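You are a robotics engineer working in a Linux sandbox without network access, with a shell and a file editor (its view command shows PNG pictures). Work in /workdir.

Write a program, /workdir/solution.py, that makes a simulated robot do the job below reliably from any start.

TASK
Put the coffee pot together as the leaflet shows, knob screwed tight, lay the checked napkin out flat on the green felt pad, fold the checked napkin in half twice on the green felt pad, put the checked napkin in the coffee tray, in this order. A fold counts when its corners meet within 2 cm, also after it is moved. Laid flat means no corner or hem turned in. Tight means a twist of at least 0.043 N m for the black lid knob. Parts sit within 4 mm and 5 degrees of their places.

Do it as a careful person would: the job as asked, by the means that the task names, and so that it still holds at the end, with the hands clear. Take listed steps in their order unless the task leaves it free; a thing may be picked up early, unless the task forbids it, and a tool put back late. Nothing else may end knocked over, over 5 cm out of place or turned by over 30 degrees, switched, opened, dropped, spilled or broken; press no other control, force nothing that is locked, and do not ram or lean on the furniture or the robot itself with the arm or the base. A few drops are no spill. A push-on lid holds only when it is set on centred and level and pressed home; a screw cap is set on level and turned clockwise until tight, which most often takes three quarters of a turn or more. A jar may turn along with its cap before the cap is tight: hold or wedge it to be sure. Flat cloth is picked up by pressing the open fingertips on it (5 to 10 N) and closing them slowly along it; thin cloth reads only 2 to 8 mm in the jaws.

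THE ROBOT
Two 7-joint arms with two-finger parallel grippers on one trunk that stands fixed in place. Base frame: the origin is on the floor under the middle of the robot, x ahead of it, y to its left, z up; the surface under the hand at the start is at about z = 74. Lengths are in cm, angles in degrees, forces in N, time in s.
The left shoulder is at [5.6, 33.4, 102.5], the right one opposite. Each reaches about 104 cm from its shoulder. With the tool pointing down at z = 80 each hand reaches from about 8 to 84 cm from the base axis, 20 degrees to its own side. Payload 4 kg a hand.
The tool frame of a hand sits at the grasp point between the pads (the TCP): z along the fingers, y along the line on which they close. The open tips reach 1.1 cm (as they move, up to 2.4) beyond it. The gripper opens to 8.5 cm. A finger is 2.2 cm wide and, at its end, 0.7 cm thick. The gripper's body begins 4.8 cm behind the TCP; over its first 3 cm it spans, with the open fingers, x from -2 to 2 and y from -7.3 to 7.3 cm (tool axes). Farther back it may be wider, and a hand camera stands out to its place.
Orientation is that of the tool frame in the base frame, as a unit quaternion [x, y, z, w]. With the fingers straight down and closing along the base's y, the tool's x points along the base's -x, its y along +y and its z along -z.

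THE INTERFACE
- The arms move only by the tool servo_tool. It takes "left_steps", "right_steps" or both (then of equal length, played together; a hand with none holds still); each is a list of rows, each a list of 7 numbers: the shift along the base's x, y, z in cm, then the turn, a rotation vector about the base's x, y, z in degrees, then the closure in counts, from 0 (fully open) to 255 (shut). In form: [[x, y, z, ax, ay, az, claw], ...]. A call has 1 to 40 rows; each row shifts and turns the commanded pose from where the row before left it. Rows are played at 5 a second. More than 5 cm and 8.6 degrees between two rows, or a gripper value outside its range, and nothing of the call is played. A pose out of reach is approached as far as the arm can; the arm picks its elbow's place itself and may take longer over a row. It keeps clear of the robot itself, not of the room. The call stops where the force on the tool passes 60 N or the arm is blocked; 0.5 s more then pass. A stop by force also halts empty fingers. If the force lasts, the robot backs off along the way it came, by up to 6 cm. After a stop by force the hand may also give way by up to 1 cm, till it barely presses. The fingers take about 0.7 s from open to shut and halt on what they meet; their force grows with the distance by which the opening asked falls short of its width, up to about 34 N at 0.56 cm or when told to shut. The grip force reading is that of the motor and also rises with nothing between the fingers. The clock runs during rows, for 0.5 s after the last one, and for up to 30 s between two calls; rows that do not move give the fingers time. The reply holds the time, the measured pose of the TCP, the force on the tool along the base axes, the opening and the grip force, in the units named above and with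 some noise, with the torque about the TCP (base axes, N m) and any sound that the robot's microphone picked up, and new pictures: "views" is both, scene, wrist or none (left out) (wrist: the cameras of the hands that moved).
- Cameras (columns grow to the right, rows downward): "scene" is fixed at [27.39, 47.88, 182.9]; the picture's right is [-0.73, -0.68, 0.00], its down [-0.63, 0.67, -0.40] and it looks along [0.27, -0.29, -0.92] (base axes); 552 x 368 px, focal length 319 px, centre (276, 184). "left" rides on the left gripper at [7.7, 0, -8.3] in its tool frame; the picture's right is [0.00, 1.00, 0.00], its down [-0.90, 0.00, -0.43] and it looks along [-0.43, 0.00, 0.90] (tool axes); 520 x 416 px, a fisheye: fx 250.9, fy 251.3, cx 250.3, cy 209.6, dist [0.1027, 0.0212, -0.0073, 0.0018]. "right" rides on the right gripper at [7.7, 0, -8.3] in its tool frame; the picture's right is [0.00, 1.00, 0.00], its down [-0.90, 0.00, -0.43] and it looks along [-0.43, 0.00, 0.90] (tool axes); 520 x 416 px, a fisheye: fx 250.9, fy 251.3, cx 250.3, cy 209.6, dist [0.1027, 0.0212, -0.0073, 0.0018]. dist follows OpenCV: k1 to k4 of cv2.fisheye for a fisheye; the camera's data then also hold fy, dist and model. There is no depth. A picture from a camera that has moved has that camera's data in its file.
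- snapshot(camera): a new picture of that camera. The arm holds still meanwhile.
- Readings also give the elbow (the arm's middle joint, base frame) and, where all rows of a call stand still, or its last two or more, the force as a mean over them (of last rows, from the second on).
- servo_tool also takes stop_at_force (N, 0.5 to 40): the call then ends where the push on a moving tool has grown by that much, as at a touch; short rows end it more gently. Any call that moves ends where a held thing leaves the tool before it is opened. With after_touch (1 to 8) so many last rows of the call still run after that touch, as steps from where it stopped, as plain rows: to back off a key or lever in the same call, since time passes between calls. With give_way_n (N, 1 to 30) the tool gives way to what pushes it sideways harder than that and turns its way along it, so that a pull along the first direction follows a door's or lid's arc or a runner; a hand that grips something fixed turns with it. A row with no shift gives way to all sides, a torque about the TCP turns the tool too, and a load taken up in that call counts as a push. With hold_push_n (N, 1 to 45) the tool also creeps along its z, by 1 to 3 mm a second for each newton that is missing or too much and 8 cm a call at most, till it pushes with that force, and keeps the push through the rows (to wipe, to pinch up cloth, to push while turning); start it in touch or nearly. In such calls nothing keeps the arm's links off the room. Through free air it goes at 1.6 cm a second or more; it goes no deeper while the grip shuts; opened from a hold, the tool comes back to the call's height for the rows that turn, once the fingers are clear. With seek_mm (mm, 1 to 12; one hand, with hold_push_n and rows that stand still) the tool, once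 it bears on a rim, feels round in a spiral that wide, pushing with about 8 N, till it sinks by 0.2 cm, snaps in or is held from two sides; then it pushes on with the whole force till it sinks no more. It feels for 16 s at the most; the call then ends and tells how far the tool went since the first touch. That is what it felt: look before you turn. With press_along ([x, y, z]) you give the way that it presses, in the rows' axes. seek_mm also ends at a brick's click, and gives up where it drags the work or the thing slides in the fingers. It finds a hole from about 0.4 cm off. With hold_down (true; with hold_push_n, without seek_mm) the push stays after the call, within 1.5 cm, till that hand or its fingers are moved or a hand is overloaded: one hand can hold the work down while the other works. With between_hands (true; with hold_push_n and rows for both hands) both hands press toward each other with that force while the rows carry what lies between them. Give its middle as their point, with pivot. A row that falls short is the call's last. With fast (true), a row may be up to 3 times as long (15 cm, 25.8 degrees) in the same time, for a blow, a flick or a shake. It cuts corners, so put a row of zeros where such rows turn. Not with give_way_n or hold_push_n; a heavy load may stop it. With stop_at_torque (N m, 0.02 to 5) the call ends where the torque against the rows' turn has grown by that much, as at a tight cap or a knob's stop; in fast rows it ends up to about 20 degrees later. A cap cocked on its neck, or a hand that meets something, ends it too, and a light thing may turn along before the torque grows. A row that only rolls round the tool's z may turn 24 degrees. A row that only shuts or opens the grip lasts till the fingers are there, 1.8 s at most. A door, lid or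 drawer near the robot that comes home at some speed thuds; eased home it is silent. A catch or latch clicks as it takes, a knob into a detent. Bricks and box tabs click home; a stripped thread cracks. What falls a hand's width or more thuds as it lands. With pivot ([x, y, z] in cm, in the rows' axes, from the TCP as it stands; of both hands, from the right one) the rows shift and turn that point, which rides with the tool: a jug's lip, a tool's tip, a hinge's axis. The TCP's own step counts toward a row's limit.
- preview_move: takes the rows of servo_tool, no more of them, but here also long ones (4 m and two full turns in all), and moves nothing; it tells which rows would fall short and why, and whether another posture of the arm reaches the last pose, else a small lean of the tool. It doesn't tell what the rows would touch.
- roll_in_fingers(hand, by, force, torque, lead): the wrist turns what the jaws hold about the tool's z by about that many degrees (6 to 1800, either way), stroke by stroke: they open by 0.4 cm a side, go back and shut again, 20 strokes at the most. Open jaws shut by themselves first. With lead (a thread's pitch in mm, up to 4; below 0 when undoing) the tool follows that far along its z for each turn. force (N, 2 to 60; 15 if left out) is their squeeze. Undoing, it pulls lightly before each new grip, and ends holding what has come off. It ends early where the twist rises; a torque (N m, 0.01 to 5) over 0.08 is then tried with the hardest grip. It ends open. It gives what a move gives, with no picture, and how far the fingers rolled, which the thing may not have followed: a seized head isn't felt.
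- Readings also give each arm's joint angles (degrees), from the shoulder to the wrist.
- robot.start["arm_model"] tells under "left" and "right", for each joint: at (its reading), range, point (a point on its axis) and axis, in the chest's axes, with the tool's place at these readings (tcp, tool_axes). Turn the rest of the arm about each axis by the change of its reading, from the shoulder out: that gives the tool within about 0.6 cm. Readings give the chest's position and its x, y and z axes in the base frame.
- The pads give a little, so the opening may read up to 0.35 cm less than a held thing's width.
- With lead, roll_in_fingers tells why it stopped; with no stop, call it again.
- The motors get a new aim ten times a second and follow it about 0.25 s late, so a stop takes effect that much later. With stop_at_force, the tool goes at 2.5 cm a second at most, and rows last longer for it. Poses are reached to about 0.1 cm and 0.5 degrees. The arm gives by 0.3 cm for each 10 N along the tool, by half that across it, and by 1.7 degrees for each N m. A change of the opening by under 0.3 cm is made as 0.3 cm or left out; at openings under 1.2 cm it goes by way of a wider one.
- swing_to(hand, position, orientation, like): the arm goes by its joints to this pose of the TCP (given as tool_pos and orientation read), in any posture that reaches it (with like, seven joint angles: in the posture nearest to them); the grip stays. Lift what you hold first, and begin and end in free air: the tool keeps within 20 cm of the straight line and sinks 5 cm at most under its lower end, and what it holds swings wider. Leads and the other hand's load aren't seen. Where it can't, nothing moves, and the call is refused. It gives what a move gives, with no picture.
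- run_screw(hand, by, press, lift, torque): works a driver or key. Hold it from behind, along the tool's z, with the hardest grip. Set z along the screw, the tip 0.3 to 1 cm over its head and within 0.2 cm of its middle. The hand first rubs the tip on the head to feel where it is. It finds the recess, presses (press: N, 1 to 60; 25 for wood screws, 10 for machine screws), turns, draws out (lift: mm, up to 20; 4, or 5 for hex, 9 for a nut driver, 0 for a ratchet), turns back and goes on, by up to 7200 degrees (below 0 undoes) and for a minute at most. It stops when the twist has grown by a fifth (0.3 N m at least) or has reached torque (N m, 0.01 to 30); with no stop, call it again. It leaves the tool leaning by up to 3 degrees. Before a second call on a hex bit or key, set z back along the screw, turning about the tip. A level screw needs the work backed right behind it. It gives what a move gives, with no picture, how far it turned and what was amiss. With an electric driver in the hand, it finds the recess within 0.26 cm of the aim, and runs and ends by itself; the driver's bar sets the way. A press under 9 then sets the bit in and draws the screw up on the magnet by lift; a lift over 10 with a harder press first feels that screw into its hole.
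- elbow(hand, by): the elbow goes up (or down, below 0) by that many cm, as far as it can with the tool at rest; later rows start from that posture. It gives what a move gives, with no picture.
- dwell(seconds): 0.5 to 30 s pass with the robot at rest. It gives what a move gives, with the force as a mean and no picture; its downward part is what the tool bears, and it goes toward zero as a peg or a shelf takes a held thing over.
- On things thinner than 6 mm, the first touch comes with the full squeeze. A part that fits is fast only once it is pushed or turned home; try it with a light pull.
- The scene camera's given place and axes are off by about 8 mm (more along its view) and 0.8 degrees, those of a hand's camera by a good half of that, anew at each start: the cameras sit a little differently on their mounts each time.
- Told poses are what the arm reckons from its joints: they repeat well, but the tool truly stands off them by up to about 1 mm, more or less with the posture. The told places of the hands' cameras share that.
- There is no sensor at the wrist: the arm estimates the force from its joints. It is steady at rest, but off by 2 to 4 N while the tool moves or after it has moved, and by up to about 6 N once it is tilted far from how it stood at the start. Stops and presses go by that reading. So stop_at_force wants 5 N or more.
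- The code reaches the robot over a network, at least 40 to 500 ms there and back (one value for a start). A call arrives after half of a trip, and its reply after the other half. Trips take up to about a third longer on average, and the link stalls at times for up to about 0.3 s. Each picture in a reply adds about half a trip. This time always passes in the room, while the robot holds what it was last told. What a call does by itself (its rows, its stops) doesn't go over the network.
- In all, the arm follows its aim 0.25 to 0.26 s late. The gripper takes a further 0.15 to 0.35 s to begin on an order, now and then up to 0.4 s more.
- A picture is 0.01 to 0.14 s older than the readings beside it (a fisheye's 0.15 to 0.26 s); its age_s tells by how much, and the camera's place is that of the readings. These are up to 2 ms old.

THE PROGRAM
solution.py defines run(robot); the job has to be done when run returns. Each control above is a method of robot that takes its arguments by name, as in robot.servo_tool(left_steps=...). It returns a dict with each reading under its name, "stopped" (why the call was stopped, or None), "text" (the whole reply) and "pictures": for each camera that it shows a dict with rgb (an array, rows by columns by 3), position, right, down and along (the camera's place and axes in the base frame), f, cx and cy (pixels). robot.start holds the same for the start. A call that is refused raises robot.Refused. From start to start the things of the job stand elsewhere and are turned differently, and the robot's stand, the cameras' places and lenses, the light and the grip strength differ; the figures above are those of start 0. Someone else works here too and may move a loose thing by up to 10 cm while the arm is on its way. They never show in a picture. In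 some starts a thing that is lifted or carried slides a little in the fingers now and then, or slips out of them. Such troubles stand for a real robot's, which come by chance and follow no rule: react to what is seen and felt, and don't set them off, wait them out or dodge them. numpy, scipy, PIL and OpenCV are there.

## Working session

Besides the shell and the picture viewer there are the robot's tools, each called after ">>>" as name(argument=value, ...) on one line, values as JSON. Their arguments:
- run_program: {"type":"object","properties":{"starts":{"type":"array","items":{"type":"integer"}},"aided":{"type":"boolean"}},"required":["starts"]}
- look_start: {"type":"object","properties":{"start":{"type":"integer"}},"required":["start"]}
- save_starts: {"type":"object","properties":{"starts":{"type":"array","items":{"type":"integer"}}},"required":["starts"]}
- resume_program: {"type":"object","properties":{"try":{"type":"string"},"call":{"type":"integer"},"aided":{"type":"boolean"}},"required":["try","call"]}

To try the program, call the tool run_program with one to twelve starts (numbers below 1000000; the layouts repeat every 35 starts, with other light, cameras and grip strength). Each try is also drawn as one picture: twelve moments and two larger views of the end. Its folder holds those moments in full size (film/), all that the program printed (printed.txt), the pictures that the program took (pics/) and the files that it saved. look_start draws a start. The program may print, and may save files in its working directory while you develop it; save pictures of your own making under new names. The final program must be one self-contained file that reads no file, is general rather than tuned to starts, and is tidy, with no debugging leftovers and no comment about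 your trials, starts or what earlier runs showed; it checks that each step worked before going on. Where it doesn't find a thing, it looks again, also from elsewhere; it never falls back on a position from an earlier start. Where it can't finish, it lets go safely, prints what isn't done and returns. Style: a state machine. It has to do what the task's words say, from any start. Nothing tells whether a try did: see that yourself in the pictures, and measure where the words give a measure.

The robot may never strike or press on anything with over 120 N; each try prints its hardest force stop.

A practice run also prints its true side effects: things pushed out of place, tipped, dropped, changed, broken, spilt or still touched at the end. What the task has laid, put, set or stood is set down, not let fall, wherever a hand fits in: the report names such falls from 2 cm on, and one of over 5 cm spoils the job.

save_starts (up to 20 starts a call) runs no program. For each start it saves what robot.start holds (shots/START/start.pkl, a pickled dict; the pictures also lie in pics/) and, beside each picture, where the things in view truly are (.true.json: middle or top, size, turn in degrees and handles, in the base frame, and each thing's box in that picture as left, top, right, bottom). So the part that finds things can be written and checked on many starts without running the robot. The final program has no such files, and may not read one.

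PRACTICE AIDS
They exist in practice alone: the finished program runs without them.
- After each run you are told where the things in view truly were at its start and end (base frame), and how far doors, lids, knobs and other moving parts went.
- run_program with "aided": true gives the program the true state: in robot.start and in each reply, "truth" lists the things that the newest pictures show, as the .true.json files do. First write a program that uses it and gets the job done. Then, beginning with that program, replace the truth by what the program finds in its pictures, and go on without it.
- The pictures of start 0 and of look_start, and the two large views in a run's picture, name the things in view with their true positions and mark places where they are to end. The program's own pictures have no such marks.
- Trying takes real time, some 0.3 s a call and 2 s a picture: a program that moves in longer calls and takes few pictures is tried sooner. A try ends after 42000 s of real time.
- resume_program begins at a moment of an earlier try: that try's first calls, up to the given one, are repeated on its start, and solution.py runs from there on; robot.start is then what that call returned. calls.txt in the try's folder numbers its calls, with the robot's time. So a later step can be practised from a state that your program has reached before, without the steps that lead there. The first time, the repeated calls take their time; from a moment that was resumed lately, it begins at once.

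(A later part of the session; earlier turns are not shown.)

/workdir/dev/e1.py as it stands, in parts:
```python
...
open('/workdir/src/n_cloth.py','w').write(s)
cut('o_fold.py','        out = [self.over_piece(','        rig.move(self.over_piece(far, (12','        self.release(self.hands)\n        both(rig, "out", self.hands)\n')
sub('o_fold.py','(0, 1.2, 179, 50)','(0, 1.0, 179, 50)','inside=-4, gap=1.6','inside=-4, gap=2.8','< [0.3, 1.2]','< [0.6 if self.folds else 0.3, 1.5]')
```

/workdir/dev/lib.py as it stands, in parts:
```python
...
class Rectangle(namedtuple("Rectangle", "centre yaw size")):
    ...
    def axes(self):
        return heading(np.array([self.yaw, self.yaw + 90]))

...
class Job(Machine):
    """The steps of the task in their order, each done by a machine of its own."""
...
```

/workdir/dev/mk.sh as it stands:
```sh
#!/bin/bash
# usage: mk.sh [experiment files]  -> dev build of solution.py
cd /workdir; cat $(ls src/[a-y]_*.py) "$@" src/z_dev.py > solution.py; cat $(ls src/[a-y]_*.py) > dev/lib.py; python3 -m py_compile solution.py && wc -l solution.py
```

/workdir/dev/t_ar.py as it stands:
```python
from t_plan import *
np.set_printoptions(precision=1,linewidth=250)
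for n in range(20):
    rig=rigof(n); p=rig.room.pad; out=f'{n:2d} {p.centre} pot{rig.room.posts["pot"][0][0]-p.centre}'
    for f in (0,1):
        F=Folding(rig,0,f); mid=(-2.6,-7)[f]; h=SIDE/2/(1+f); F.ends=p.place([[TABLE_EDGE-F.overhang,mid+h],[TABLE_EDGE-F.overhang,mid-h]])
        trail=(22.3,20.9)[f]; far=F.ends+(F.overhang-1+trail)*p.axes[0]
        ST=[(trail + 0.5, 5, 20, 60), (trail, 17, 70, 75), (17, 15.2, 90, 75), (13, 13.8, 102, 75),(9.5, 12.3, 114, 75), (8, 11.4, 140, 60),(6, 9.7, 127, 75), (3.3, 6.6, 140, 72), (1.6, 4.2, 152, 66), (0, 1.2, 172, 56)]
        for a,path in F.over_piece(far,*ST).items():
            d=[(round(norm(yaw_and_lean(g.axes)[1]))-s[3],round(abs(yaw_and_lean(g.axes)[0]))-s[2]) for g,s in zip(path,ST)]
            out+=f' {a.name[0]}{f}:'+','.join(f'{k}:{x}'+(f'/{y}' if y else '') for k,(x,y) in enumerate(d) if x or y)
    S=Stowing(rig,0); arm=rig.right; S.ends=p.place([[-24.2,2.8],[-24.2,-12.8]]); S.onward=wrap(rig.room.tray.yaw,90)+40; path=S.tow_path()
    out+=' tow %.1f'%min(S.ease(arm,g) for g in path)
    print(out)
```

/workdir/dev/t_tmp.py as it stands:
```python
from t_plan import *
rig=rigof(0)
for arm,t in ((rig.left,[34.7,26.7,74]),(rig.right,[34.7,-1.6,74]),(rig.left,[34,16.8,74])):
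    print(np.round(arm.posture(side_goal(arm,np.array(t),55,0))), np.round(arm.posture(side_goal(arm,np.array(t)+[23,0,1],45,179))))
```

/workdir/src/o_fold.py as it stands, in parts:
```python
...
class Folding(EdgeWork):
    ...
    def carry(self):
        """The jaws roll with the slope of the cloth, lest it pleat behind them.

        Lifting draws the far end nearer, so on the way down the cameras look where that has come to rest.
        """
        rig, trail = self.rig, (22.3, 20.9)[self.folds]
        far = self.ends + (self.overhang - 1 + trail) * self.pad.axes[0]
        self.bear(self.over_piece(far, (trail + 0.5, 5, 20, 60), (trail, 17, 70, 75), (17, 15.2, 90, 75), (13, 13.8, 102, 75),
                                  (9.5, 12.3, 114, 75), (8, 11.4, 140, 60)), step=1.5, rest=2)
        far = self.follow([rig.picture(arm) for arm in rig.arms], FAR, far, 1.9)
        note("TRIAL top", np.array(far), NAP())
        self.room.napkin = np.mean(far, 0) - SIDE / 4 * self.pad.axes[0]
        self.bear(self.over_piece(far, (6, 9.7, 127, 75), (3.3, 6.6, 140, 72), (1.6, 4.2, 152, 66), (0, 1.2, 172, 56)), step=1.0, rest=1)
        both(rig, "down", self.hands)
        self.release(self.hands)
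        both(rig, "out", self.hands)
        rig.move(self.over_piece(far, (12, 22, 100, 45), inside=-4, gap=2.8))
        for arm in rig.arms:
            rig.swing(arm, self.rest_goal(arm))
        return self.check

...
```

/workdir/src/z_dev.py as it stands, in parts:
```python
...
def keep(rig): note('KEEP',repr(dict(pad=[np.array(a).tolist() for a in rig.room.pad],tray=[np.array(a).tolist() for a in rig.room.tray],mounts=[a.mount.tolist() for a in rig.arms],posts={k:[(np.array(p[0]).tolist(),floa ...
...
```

```bash
cd /workdir/dev; sed 's/mid=(-2.6,-7)/mid=(-3.1,-9)/;s/F.overhang-1+trail/F.overhang-1+trail-(2,0)[f]/' t_ar.py > t_tmp.py; python3 t_tmp.py
```

```text
 0 [58.  15.3] pot[10.5 25.7] l0:7:-35,8:-40,9:-40 r0: l1: r1: tow 0.4
 1 [58.  15.3] pot[ 7.6 26.6] l0:6:-10,7:-35,8:-35,9:-30 r0: l1:7:-5,8:-5 r1: tow 0.3
 2 [63.  10.3] pot[10.8 25.7] l0:7:-35,8:-40,9:-35 r0: l1: r1: tow 0.5
 3 [58.   0.3] pot[ 7.5 25.3] l0:6:-25,7:-45,8:-50,9:-45/-20 r0: l1:7:-5,8:-5,9:-5 r1: tow 0.3
 4 [58.   0.3] pot[ 4.9 25.4] l0:4:-5,5:-5,6:-30,7:-45,8:-55,9:-50/-20 r0: l1:7:-5,8:-15,9:-15 r1: tow 0.3
 5 [63.   5.3] pot[ 4.5 24.5] l0:6:-25,7:-50,8:-60,9:-55/-30 r0: l1:6:-5,7:-10,8:-15,9:-15 r1: tow 0.3
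 6 [58.   5.3] pot[ 7.7 25.6] l0:7:-5,8:-20,9:-20 r0: l1:8:-5 r1: tow 0.3
 7 [58.  15.3] pot[10.4 24.7] l0:7:-35,8:-40,9:-40 r0: l1: r1: tow 0.4
 8 [58.  -4.7] pot[12.8 27.9] l0:9:-5 r0: l1: r1: tow 0.4
 9 [58.   5.3] pot[ 7.2 24.5] l0:6:-25,7:-45,8:-55,9:-55/-30 r0: l1:7:-5,8:-10,9:-5 r1: tow 0.5
10 [63.  10.3] pot[ 6.4 28.6] l0:7:-15,8:-20,9:-25 r0: l1:9:-5 r1: tow 0.4
11 [58.  -4.7] pot[13.1 26.3] l0:9:0/-10 r0: l1: r1: tow 0.5
12 [58.   5.3] pot[ 9.4 24.9] l0:7:-40,8:-55,9:-55/-30 r0: l1: r1: tow 0.4
13 [58.  15.3] pot[ 5.7 29.1] l0:7:-15,8:-30,9:-30 r0: l1:8:-10,9:-10 r1: tow 0.4
14 [58.  -4.7] pot[ 7.1 25.1] l0:6:-25,7:-45,8:-55,9:-45/-30 r0: l1:7:-5,8:-5,9:-5 r1: tow 0.4
15 [58.   5.3] pot[ 8.5 26.7] l0:7:-20,8:-25,9:-25 r0: l1:8:-5 r1: tow 0.4
16 [58.   5.3] pot[ 2.8 27.2] l0:6:-20,7:-45,8:-50,9:-52/-40 r0: l1:7:-15,8:-20,9:-15 r1: tow 0.3
17 [58.   5.3] pot[ 7.5 24.6] l0:6:-25,7:-45,8:-55,9:-45/-10 r0: l1:7:-5,8:-5,9:-5 r1: tow 0.5
18 [58.  15.3] pot[13.5 25.4] l0: r0: l1: r1: tow 0.4
19 [58.  10.3] pot[13.3 26.8] l0: r0: l1: r1: tow 0.3
```

```bash
cd /workdir; cat > /tmp/e.py <<'E'
import sys; sys.path.insert(0,'/workdir/dev'); from ed import *
sub('o_fold.py',
'''        far = self.ends + (self.overhang - 1 + trail) * self.pad.axes[0]
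''','''        far = self.ends + (self.overhang + trail - (2.8, 1)[self.folds]) * self.pad.axes[0]
''')
E
python3 /tmp/e.py; cat > dev/x_full.py <<'E'

PICS=1
_sp=Job.spread
def spread(self): keep(self.rig); return _sp(self)
Job.spread=spread; Job.patience=3
E
dev/mk.sh dev/x_full.py
```

```text
2025 solution.py
```

>>> run_program(starts=[3,5,9,14,70,71,72,74,76,77,78,80], aided=true)

```text
start 3: the program ran to its end; ended at 875 s after 354 calls; force stops 0; side effects: none; picture: runs/096_start3/film.png
truly, at the start (base frame, cm): blue enamel pot middle [65.5, 25.6, 80.0], turned 5.0 degrees; filter chamber middle [74.2, 49.6, 78.0], turned -169.0 degrees; coffee tamper middle [51.0, 38.2, 76.7], turned -113.0 degrees; water sieve middle [55.7, 50.9, 74.9], turned -74.0 degrees; enamel lid middle [47.4, 23.9, 75.5], turned 102.0 degrees; black lid knob middle [43.2, 39.4, 75.1], turned 148.0 degrees; checked napkin middle [47.8, -29.4, 75.9], its own corners [[45.2, -19.9, 74.1], [38.5, -26.3, 74.2], [52.6, -30.5, 77.5], [50.9, -24.6, 74.7]], 19% lying open; green felt pad top [58.0, 0.3, 74.4], turned -90.0 degrees; coffee tray top [77.7, -37.0, 74.5], turned -113.0 degrees; coffee tray middle [77.7, -37.0, 75.5], turned -113.0 degrees
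truly, at the end (base frame, cm): blue enamel pot middle [65.5, 25.6, 80.0], turned 4.0 degrees; filter chamber middle [65.9, 25.6, 88.6], turned 167.0 degrees; water sieve middle [65.9, 25.5, 91.9], turned -120.0 degrees; enamel lid middle [66.0, 25.4, 93.5], turned -62.0 degrees; black lid knob middle [66.0, 25.4, 95.7], turned 51.0 degrees; checked napkin middle [77.9, -36.0, 74.8], its own corners [[87.1, -31.8, 75.0], [87.2, -31.8, 74.6], [87.3, -32.1, 74.6], [87.3, -32.5, 75.0]], 26% lying open; green felt pad top [58.0, 0.3, 74.4], turned -90.0 degrees; coffee tray top [77.7, -37.0, 74.5], turned -113.0 degrees; coffee tray middle [77.7, -37.0, 75.5], turned -113.0 degrees
pick: the water sieve is not where it was

start 5: the program ran to its end; ended at 228 s after 139 calls; force stops 0; side effects: none; picture: runs/096_start5/film.png
truly, at the start (base frame, cm): blue enamel pot middle [67.5, 29.8, 80.0], turned 24.0 degrees; filter chamber middle [75.0, 46.5, 78.0], turned 94.0 degrees; coffee tamper middle [61.5, 45.4, 76.7], turned 124.0 degrees; water sieve middle [51.8, 60.1, 74.9], turned -166.0 degrees; enamel lid middle [47.2, 35.0, 75.5], turned -18.0 degrees; black lid knob middle [51.9, 47.5, 75.1], turned -37.0 degrees; checked napkin middle [56.9, -21.4, 75.5], its own corners [[49.5, -11.1, 74.5], [47.5, -18.6, 75.4], [66.1, -27.6, 74.1], [58.1, -14.6, 75.8]], 24% lying open; green felt pad top [63.0, 5.3, 74.4], turned -90.0 degrees; coffee tray top [89.7, -28.6, 74.5], turned -68.0 degrees
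truly, at the end (base frame, cm): blue enamel pot middle [67.5, 29.9, 80.0], turned 24.0 degrees; filter chamber middle [67.7, 30.0, 88.6], turned 78.0 degrees; coffee tamper middle [67.7, 30.1, 87.7], turned 105.0 degrees; water sieve middle [58.8, 9.3, 75.3], turned 162.0 degrees; enamel lid middle [47.2, 35.0, 75.5], turned -18.0 degrees; black lid knob middle [51.9, 47.5, 75.1], turned -37.0 degrees; checked napkin middle [56.9, -21.4, 75.5], its own corners [[49.5, -11.1, 74.5], [47.5, -18.6, 75.4], [66.1, -27.6, 74.1], [58.1, -14.6, 75.8]], 24% lying open; green felt pad top [63.0, 5.3, 74.4], turned -90.0 degrees; coffee tray top [89.7, -28.6, 74.5], turned -68.0 degrees
Not done: putting the coffee pot together; laying the napkin out flat; folding the napkin twice; putting the n

start 9: the program ran to its end; ended at 939 s after 388 calls; force stops 0; side effects: none; picture: runs/096_start9/film.png
truly, at the start (base frame, cm): blue enamel pot middle [65.2, 29.8, 80.0], turned 15.0 degrees; filter chamber middle [67.0, 51.6, 78.0], turned 1.0 degrees; coffee tamper middle [55.9, 44.4, 76.7], turned -82.0 degrees; water sieve middle [53.6, 57.3, 74.9], turned 31.0 degrees; enamel lid middle [43.4, 31.3, 75.5], turned -128.0 degrees; black lid knob middle [47.9, 42.5, 75.1], turned -133.0 degrees; checked napkin middle [49.0, -24.4, 76.2], its own corners [[44.4, -15.5, 74.1], [39.8, -23.6, 75.0], [56.9, -28.3, 74.5], [50.9, -19.0, 74.2]], 18% lying open; green felt pad top [58.0, 5.3, 74.4], turned -90.0 degrees; coffee tray top [76.8, -27.1, 74.5], turned -92.0 degrees
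truly, at the end (base frame, cm): blue enamel pot middle [65.2, 29.9, 80.0], turned 15.0 degrees; filter chamber middle [65.5, 29.8, 88.6], turned -25.0 degrees; water sieve middle [65.6, 29.8, 91.9], turned 168.0 degrees; enamel lid middle [65.8, 29.8, 93.5], turned 48.0 degrees; black lid knob middle [65.8, 29.8, 95.7], turned 157.0 degrees; checked napkin middle [76.2, -26.7, 74.8], its own corners [[84.3, -20.4, 75.2], [84.2, -21.1, 74.6], [84.2, -20.4, 74.9], [84.6, -20.2, 75.1]], 26% lying open; green felt pad top [58.0, 5.3, 74.4], turned -90.0 degrees; coffee tray top [76.8, -27.1, 74.5], turned -92.0 degrees; coffee tray middle [76.8, -27.1, 75.5], turned -92.0 degrees
pick: the filter chamber is not where it was
offer: stopped in row 1 (left hand): the held thing left the tool; the commanded pose is now the measured one
offer: stopped in row 8 (left hand): the held thing left the tool; the commanded pose is now the measured one

start 14: the program ran to its end; ended at 321 s after 200 calls; force stops 0; side effects: none; picture: runs/096_start14/film.png
truly, at the start (base frame, cm): blue enamel pot middle [65.1, 20.4, 80.0], turned 8.0 degrees; filter chamber middle [66.8, 35.6, 78.0], turned -86.0 degrees; coffee tamper middle [63.9, 48.9, 76.7], turned -88.0 degrees; water sieve middle [51.6, 49.4, 74.9], turned 11.0 degrees; enamel lid middle [44.1, 27.0, 75.5], turned 164.0 degrees; black lid knob middle [53.7, 31.8, 75.1], turned -87.0 degrees; checked napkin middle [47.7, -38.5, 76.0], its own corners [[40.4, -29.7, 74.1], [37.3, -39.1, 74.7], [58.4, -42.7, 74.1], [52.2, -31.3, 75.6]], 28% lying open; green felt pad top [58.0, -4.7, 74.4], turned -90.0 degrees; coffee tray top [78.9, -39.7, 74.5], turned -99.0 degrees
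truly, at the end (base frame, cm): blue enamel pot middle [65.2, 20.4, 80.0], turned 7.0 degrees; filter chamber middle [65.5, 20.3, 88.6], turned -99.0 degrees; water sieve middle [65.7, 20.3, 91.9], turned -9.0 degrees; enamel lid middle [54.0, -0.9, 75.9], turned -78.0 degrees; black lid knob middle [54.0, -0.9, 78.3], turned -75.0 degrees; checked napkin middle [47.7, -38.5, 76.0], its own corners [[40.4, -29.7, 74.1], [37.3, -39.1, 74.7], [58.4, -42.7, 74.1], [52.2, -31.3, 75.6]], 28% lying open; green felt pad top [58.0, -4.7, 74.4], turned -90.0 degrees; coffee tray top [78.9, -39.7, 74.5], turned -99.0 degrees
pick: the filter chamber is not where it was
pick: no clear way for the left hand
pick: no clear way for the left hand
pick: no clear way for the left hand
pick: no clear way for the left hand
offer: the pot is not where it was
set_aside: the move fell short
Not done: putting the coffee pot together; laying the napkin out flat; folding the napkin twice; putting the n

start 70: the program ran to its end; ended at 329 s after 174 calls; force stops 0; side effects: none; picture: runs/096_start70/film.png
truly, at the start (base frame, cm): blue enamel pot middle [68.5, 41.0, 80.0], turned 4.0 degrees; filter chamber middle [67.9, 66.3, 78.0], turned -10.0 degrees; coffee tamper middle [57.4, 54.8, 76.7], turned -101.0 degrees; water sieve middle [46.2, 59.4, 74.9], turned 87.0 degrees; enamel lid middle [40.1, 39.5, 75.5], turned -43.0 degrees; black lid knob middle [46.9, 68.3, 75.1], turned 116.0 degrees; checked napkin middle [49.2, -12.9, 75.8], its own corners [[43.3, -4.1, 74.1], [40.6, -12.7, 74.6], [50.3, -15.0, 79.6], [51.6, -5.1, 74.1]], 20% lying open; green felt pad top [58.0, 15.3, 74.4], turned -90.0 degrees; coffee tray top [84.9, -15.4,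 74.5], turned -112.0 degrees
truly, at the end (base frame, cm): blue enamel pot middle [68.5, 41.0, 80.0], turned 4.0 degrees; filter chamber middle [68.7, 41.1, 88.6], turned -33.0 degrees; water sieve middle [68.6, 41.1, 91.9], turned 60.0 degrees; enamel lid middle [54.0, 19.4, 75.9], turned 50.0 degrees; black lid knob middle [54.0, 19.4, 78.3], turned 75.0 degrees; checked napkin middle [49.2, -12.9, 75.8], its own corners [[43.3, -4.1, 74.1], [40.6, -12.7, 74.6], [50.3, -15.0, 79.6], [51.6, -5.1, 74.1]], 20% lying open; green felt pad top [58.0, 15.3, 74.4], turned -90.0 degrees; coffee tray top [84.9, -15.4, 74.5], turned -112.0 degrees
offer: the pot is not where it was
Not done: putting the coffee pot together; laying the napkin out flat; folding the napkin twice; putting the n

start 71: the program ran to its end; ended at 889 s after 369 calls; force stops 0; side effects: none; picture: runs/096_start71/film.png
truly, at the start (base frame, cm): blue enamel pot middle [65.6, 41.9, 80.0], turned -3.0 degrees; filter chamber middle [72.8, 59.4, 78.0], turned 3.0 degrees; coffee tamper middle [58.7, 53.6, 76.7], turned -78.0 degrees; water sieve middle [44.7, 63.5, 74.9], turned 30.0 degrees; enamel lid middle [44.8, 42.1, 75.5], turned -172.0 degrees; black lid knob middle [55.6, 72.8, 75.1], turned -65.0 degrees; checked napkin middle [49.9, -21.1, 75.7], its own corners [[43.6, -12.6, 74.4], [40.6, -18.7, 75.1], [61.1, -23.3, 74.1], [53.5, -15.2, 74.1]], 23% lying open; green felt pad top [58.0, 15.3, 74.4], turned -90.0 degrees; coffee tray top [83.2, -15.6, 74.5], turned -86.0 degrees
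truly, at the end (base frame, cm): blue enamel pot middle [65.6, 42.0, 80.0], turned -3.0 degrees; filter chamber middle [66.0, 41.9, 88.6], turned 13.0 degrees; water sieve middle [66.1, 41.8, 91.9], turned -26.0 degrees; enamel lid middle [66.1, 41.9, 93.5], turned -46.0 degrees; black lid knob middle [66.1, 41.9, 95.7], turned -176.0 degrees; checked napkin middle [85.6, -16.5, 74.8], its own corners [[91.1, -8.4, 74.8], [91.3, -7.9, 74.7], [90.8, -7.6, 74.6], [91.0, -7.9, 74.6]], 26% lying open; green felt pad top [58.0, 15.3, 74.4], turned -90.0 degrees; coffee tray top [84.2, -15.7, 74.5], turned -88.0 degrees

start 72: the program ran to its end; ended at 986 s after 435 calls; force stops 0; side effects: none; picture: runs/096_start72/film.png
truly, at the start (base frame, cm): blue enamel pot middle [73.8, 36.0, 80.0], turned 4.0 degrees; filter chamber middle [73.4, 59.9, 78.0], turned 114.0 degrees; coffee tamper middle [58.1, 40.0, 76.7], turned -81.0 degrees; water sieve middle [55.2, 61.4, 74.9], turned -57.0 degrees; enamel lid middle [46.5, 34.7, 75.5], turned 156.0 degrees; black lid knob middle [70.5, 48.4, 75.1], turned -158.0 degrees; checked napkin middle [56.4, -25.2, 75.9], its own corners [[50.4, -14.8, 74.1], [46.7, -23.6, 74.9], [62.7, -26.1, 75.9], [57.3, -21.1, 74.4]], 20% lying open; green felt pad top [63.0, 10.3, 74.4], turned -90.0 degrees; coffee tray top [82.4, -24.2, 74.5], turned -65.0 degrees
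truly, at the end (base frame, cm): blue enamel pot middle [68.7, 38.2, 80.0], turned 9.0 degrees; filter chamber middle [68.9, 38.4, 88.6], turned 124.0 degrees; water sieve middle [68.9, 38.5, 91.9], turned 180.0 degrees; enamel lid middle [69.0, 38.4, 93.5], turned -9.0 degrees; black lid knob middle [69.0, 38.4, 95.7], turned 34.0 degrees; checked napkin middle [81.6, -24.1, 74.8], its own corners [[87.4, -16.0, 75.6], [87.9, -16.5, 74.8], [87.9, -16.1, 74.9], [87.5, -15.7, 74.9]], 26% lying open; green felt pad top [63.0, 10.3, 74.4], turned -90.0 degrees; coffee tray top [82.4, -24.2, 74.5], turned -65.0 degrees
draw_pot: the pot is not where it was
lay_by_two: the fingers do not hold the cloth

start 74: the program ran to its end; ended at 250 s after 157 calls; force stops 0; side effects: none; picture: runs/096_start74/film.png
truly, at the start (base frame, cm): blue enamel pot middle [62.9, 25.7, 80.0], turned 3.0 degrees; filter chamber middle [74.4, 39.5, 78.0], turned -179.0 degrees; coffee tamper middle [64.3, 53.5, 76.7], turned -34.0 degrees; water sieve middle [44.0, 41.1, 74.9], turned 82.0 degrees; enamel lid middle [44.2, 28.9, 75.5], turned -4.0 degrees; black lid knob middle [60.3, 38.9, 75.1], turned -51.0 degrees; checked napkin middle [48.8, -38.3, 75.7], its own corners [[39.8, -28.1, 77.2], [38.9, -34.6, 75.0], [57.0, -41.7, 74.1], [51.0, -33.8, 74.7]], 25% lying open; green felt pad top [58.0, 0.3, 74.4], turned -90.0 degrees; coffee tray top [80.2, -31.1, 74.5], turned -54.0 degrees
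truly, at the end (base frame, cm): blue enamel pot middle [62.9, 25.7, 80.0], turned 3.0 degrees; filter chamber middle [63.2, 25.6, 88.6], turned 168.0 degrees; coffee tamper middle [63.1, 25.5, 87.7], turned -61.0 degrees; water sieve middle [54.1, 4.3, 75.3], turned 74.0 degrees; enamel lid middle [44.2, 28.9, 75.5], turned -4.0 degrees; black lid knob middle [60.3, 38.9, 75.1], turned -51.0 degrees; checked napkin middle [48.8, -38.3, 75.7], its own corners [[39.8, -28.1, 77.2], [38.9, -34.6, 75.0], [57.0, -41.7, 74.1], [51.0, -33.8, 74.7]], 25% lying open; green felt pad top [58.0, 0.3, 74.4], turned -90.0 degrees; coffee tray top [80.2, -31.1, 74.5], turned -54.0 degrees
pick: the water sieve is not where it was
Not done: putting the coffee pot together; laying the napkin out flat; folding the napkin twice; putting the n

start 76: the program ran to its end; ended at 1167 s after 455 calls; force stops 0; side effects: none; picture: runs/096_start76/film.png
truly, at the start (base frame, cm): blue enamel pot middle [65.7, 30.9, 80.0], turned -23.0 degrees; filter chamber middle [64.2, 56.2, 78.0], turned -9.0 degrees; coffee tamper middle [59.9, 45.7, 76.7], turned 90.0 degrees; water sieve middle [45.4, 42.1, 74.9], turned -94.0 degrees; enamel lid middle [45.1, 28.4, 75.5], turned -84.0 degrees; black lid knob middle [46.5, 54.9, 75.1], turned 83.0 degrees; checked napkin middle [48.2, -25.6, 76.1], its own corners [[44.6, -15.5, 74.1], [42.4, -24.4, 76.1], [49.9, -27.5, 78.4], [50.7, -18.9, 75.2]], 19% lying open; green felt pad top [58.0, 5.3, 74.4], turned -90.0 degrees; coffee tray top [82.0, -27.7, 74.5], turned -59.0 degrees
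truly, at the end (base frame, cm): blue enamel pot middle [65.7, 30.8, 80.0], turned -23.0 degrees; filter chamber middle [66.0, 30.6, 88.6], turned -36.0 degrees; water sieve middle [66.0, 30.5, 91.9], turned -172.0 degrees; enamel lid middle [66.1, 30.5, 93.5], turned 92.0 degrees; black lid knob middle [66.1, 30.5, 95.7], turned -28.0 degrees; checked napkin middle [81.2, -27.1, 74.9], its own corners [[86.5, -18.8, 75.4], [86.7, -18.4, 75.5], [86.7, -18.4, 74.6], [85.9, -18.2, 74.6]], 26% lying open; green felt pad top [58.0, 5.3, 74.4], turned -90.0 degrees; coffee tray top [82.0, -27.7, 74.5], turned -59.0 degrees
lay_by_two: the fingers do not hold the cloth

start 77: the program ran to its end; ended at 1354 s after 498 calls; force stops 0; side effects: none; picture: runs/096_start77/film.png
truly, at the start (base frame, cm): blue enamel pot middle [68.4, 40.0, 80.0], turned -3.0 degrees; filter chamber middle [67.9, 52.7, 78.0], turned -81.0 degrees; coffee tamper middle [50.1, 54.6, 76.7], turned 36.0 degrees; water sieve middle [50.0, 67.5, 74.9], turned 104.0 degrees; enamel lid middle [46.3, 39.4, 75.5], turned -94.0 degrees; black lid knob middle [62.7, 63.2, 75.1], turned 28.0 degrees; checked napkin middle [48.9, -18.4, 76.1], its own corners [[41.9, -8.6, 74.1], [40.3, -19.7, 74.1], [50.7, -18.5, 80.0], [50.6, -11.0, 74.1]], 20% lying open; green felt pad top [58.0, 15.3, 74.4], turned -90.0 degrees; coffee tray top [75.4, -18.1, 74.5], turned -87.0 degrees
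truly, at the end (base frame, cm): blue enamel pot middle [68.4, 40.0, 80.0], turned -3.0 degrees; filter chamber middle [68.6, 39.8, 88.6], turned -93.0 degrees; water sieve middle [68.7, 39.7, 91.9], turned -77.0 degrees; enamel lid middle [68.8, 39.6, 93.5], turned 113.0 degrees; black lid knob middle [68.8, 39.6, 95.7], turned -72.0 degrees; checked napkin middle [75.2, -17.5, 74.8], its own corners [[82.2, -10.2, 75.1], [82.2, -11.3, 75.9], [82.3, -10.2, 75.7], [82.7, -10.5, 75.0]], 25% lying open; green felt pad top [58.0, 15.3, 74.4], turned -90.0 degrees; coffee tray top [75.4, -18.1, 74.5], turned -87.0 degrees; coffee tray middle [75.4, -18.1, 75.5], turned -87.0 degrees
pick: stopped in row 3 (left hand): the held thing left the tool; the commanded pose is now the measured one
lay_by_two: the fingers do not hold the cloth
lay_by_two: the fingers do not hold the cloth

start 78: the program ran to its end; ended at 147 s after 87 calls; force stops 0; side effects: none; picture: runs/096_start78/film.png
truly, at the start (base frame, cm): blue enamel pot middle [70.8, 23.2, 80.0], turned 0.0 degrees; filter chamber middle [67.5, 35.0, 78.0], turned -90.0 degrees; coffee tamper middle [74.7, 47.2, 76.7], turned 142.0 degrees; water sieve middle [50.7, 42.6, 74.9], turned 95.0 degrees; enamel lid middle [52.0, 21.6, 75.5], turned -84.0 degrees; black lid knob middle [51.5, 30.7, 75.1], turned 150.0 degrees; checked napkin middle [51.8, -40.8, 75.6], its own corners [[45.0, -32.5, 74.1], [41.5, -40.5, 75.0], [62.3, -44.3, 74.2], [52.2, -35.5, 74.8]], 23% lying open; green felt pad top [58.0, -4.7, 74.4], turned -90.0 degrees; coffee tray top [87.5, -28.6, 74.5], turned -118.0 degrees
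truly, at the end (base frame, cm): blue enamel pot middle [70.8, 23.2, 80.0], turned 0.0 degrees; filter chamber middle [64.6, 45.9, 78.5], turned 176.0 degrees; coffee tamper middle [75.1, 47.4, 76.7], turned 140.0 degrees; water sieve middle [50.7, 42.6, 74.9], turned 95.0 degrees; enamel lid middle [52.0, 21.6, 75.5], turned -84.0 degrees; black lid knob middle [51.5, 30.7, 75.1], turned 150.0 degrees; checked napkin middle [51.8, -40.8, 75.6], its own corners [[45.0, -32.5, 74.1], [41.5, -40.5, 75.0], [62.3, -44.3, 74.2], [52.2, -35.5, 74.8]], 23% lying open; green felt pad top [58.0, -4.7, 74.4], turned -90.0 degrees; coffee tray top [87.5, -28.6, 74.5], turned -118.0 degrees
offer: stopped in row 7 (left hand): the held thing left the tool; the commanded pose is now the measured one
Not done: putting the coffee pot together; laying the napkin out flat; folding the napkin twice; putting the n

start 80: the program ran to its end; ended at 1430 s after 573 calls; force stops 0; side effects: none; picture: runs/096_start80/film.png
truly, at the start (base frame, cm): blue enamel pot middle [69.4, 38.9, 80.0], turned -15.0 degrees; filter chamber middle [72.1, 59.3, 78.0], turned -70.0 degrees; coffee tamper middle [57.6, 63.0, 76.7], turned -3.0 degrees; water sieve middle [50.7, 48.4, 74.9], turned -80.0 degrees; enamel lid middle [48.2, 33.3, 75.5], turned -44.0 degrees; black lid knob middle [46.2, 62.5, 75.1], turned -40.0 degrees; checked napkin middle [56.6, -26.0, 75.5], its own corners [[48.7, -13.9, 74.1], [46.5, -22.2, 74.7], [63.4, -32.3, 74.1], [62.2, -20.2, 74.4]], 31% lying open; green felt pad top [63.0, 10.3, 74.4], turned -90.0 degrees; coffee tray top [82.4, -24.0, 74.5], turned -72.0 degrees
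truly, at the end (base frame, cm): blue enamel pot middle [69.4, 38.9, 80.0], turned -15.0 degrees; filter chamber middle [69.8, 38.8, 88.6], turned -73.0 degrees; water sieve middle [69.8, 38.8, 91.9], turned 7.0 degrees; enamel lid middle [69.9, 38.7, 93.5], turned 162.0 degrees; black lid knob middle [69.9, 38.7, 95.7], turned -119.0 degrees; checked napkin middle [62.3, 8.9, 74.5], its own corners [[77.6, -6.8, 74.5], [77.8, 23.8, 75.4], [46.9, 24.7, 74.5], [46.8, -6.2, 75.1]], 99% lying open; green felt pad top [63.0, 10.3, 74.4], turned -90.0 degrees; coffee tray top [82.4, -24.0, 74.5], turned -72.0 degrees
lay_by_two: the fingers do not hold the cloth
Not done: laying the napkin out flat; folding the napkin twice; putting the napkin in the tray.
```

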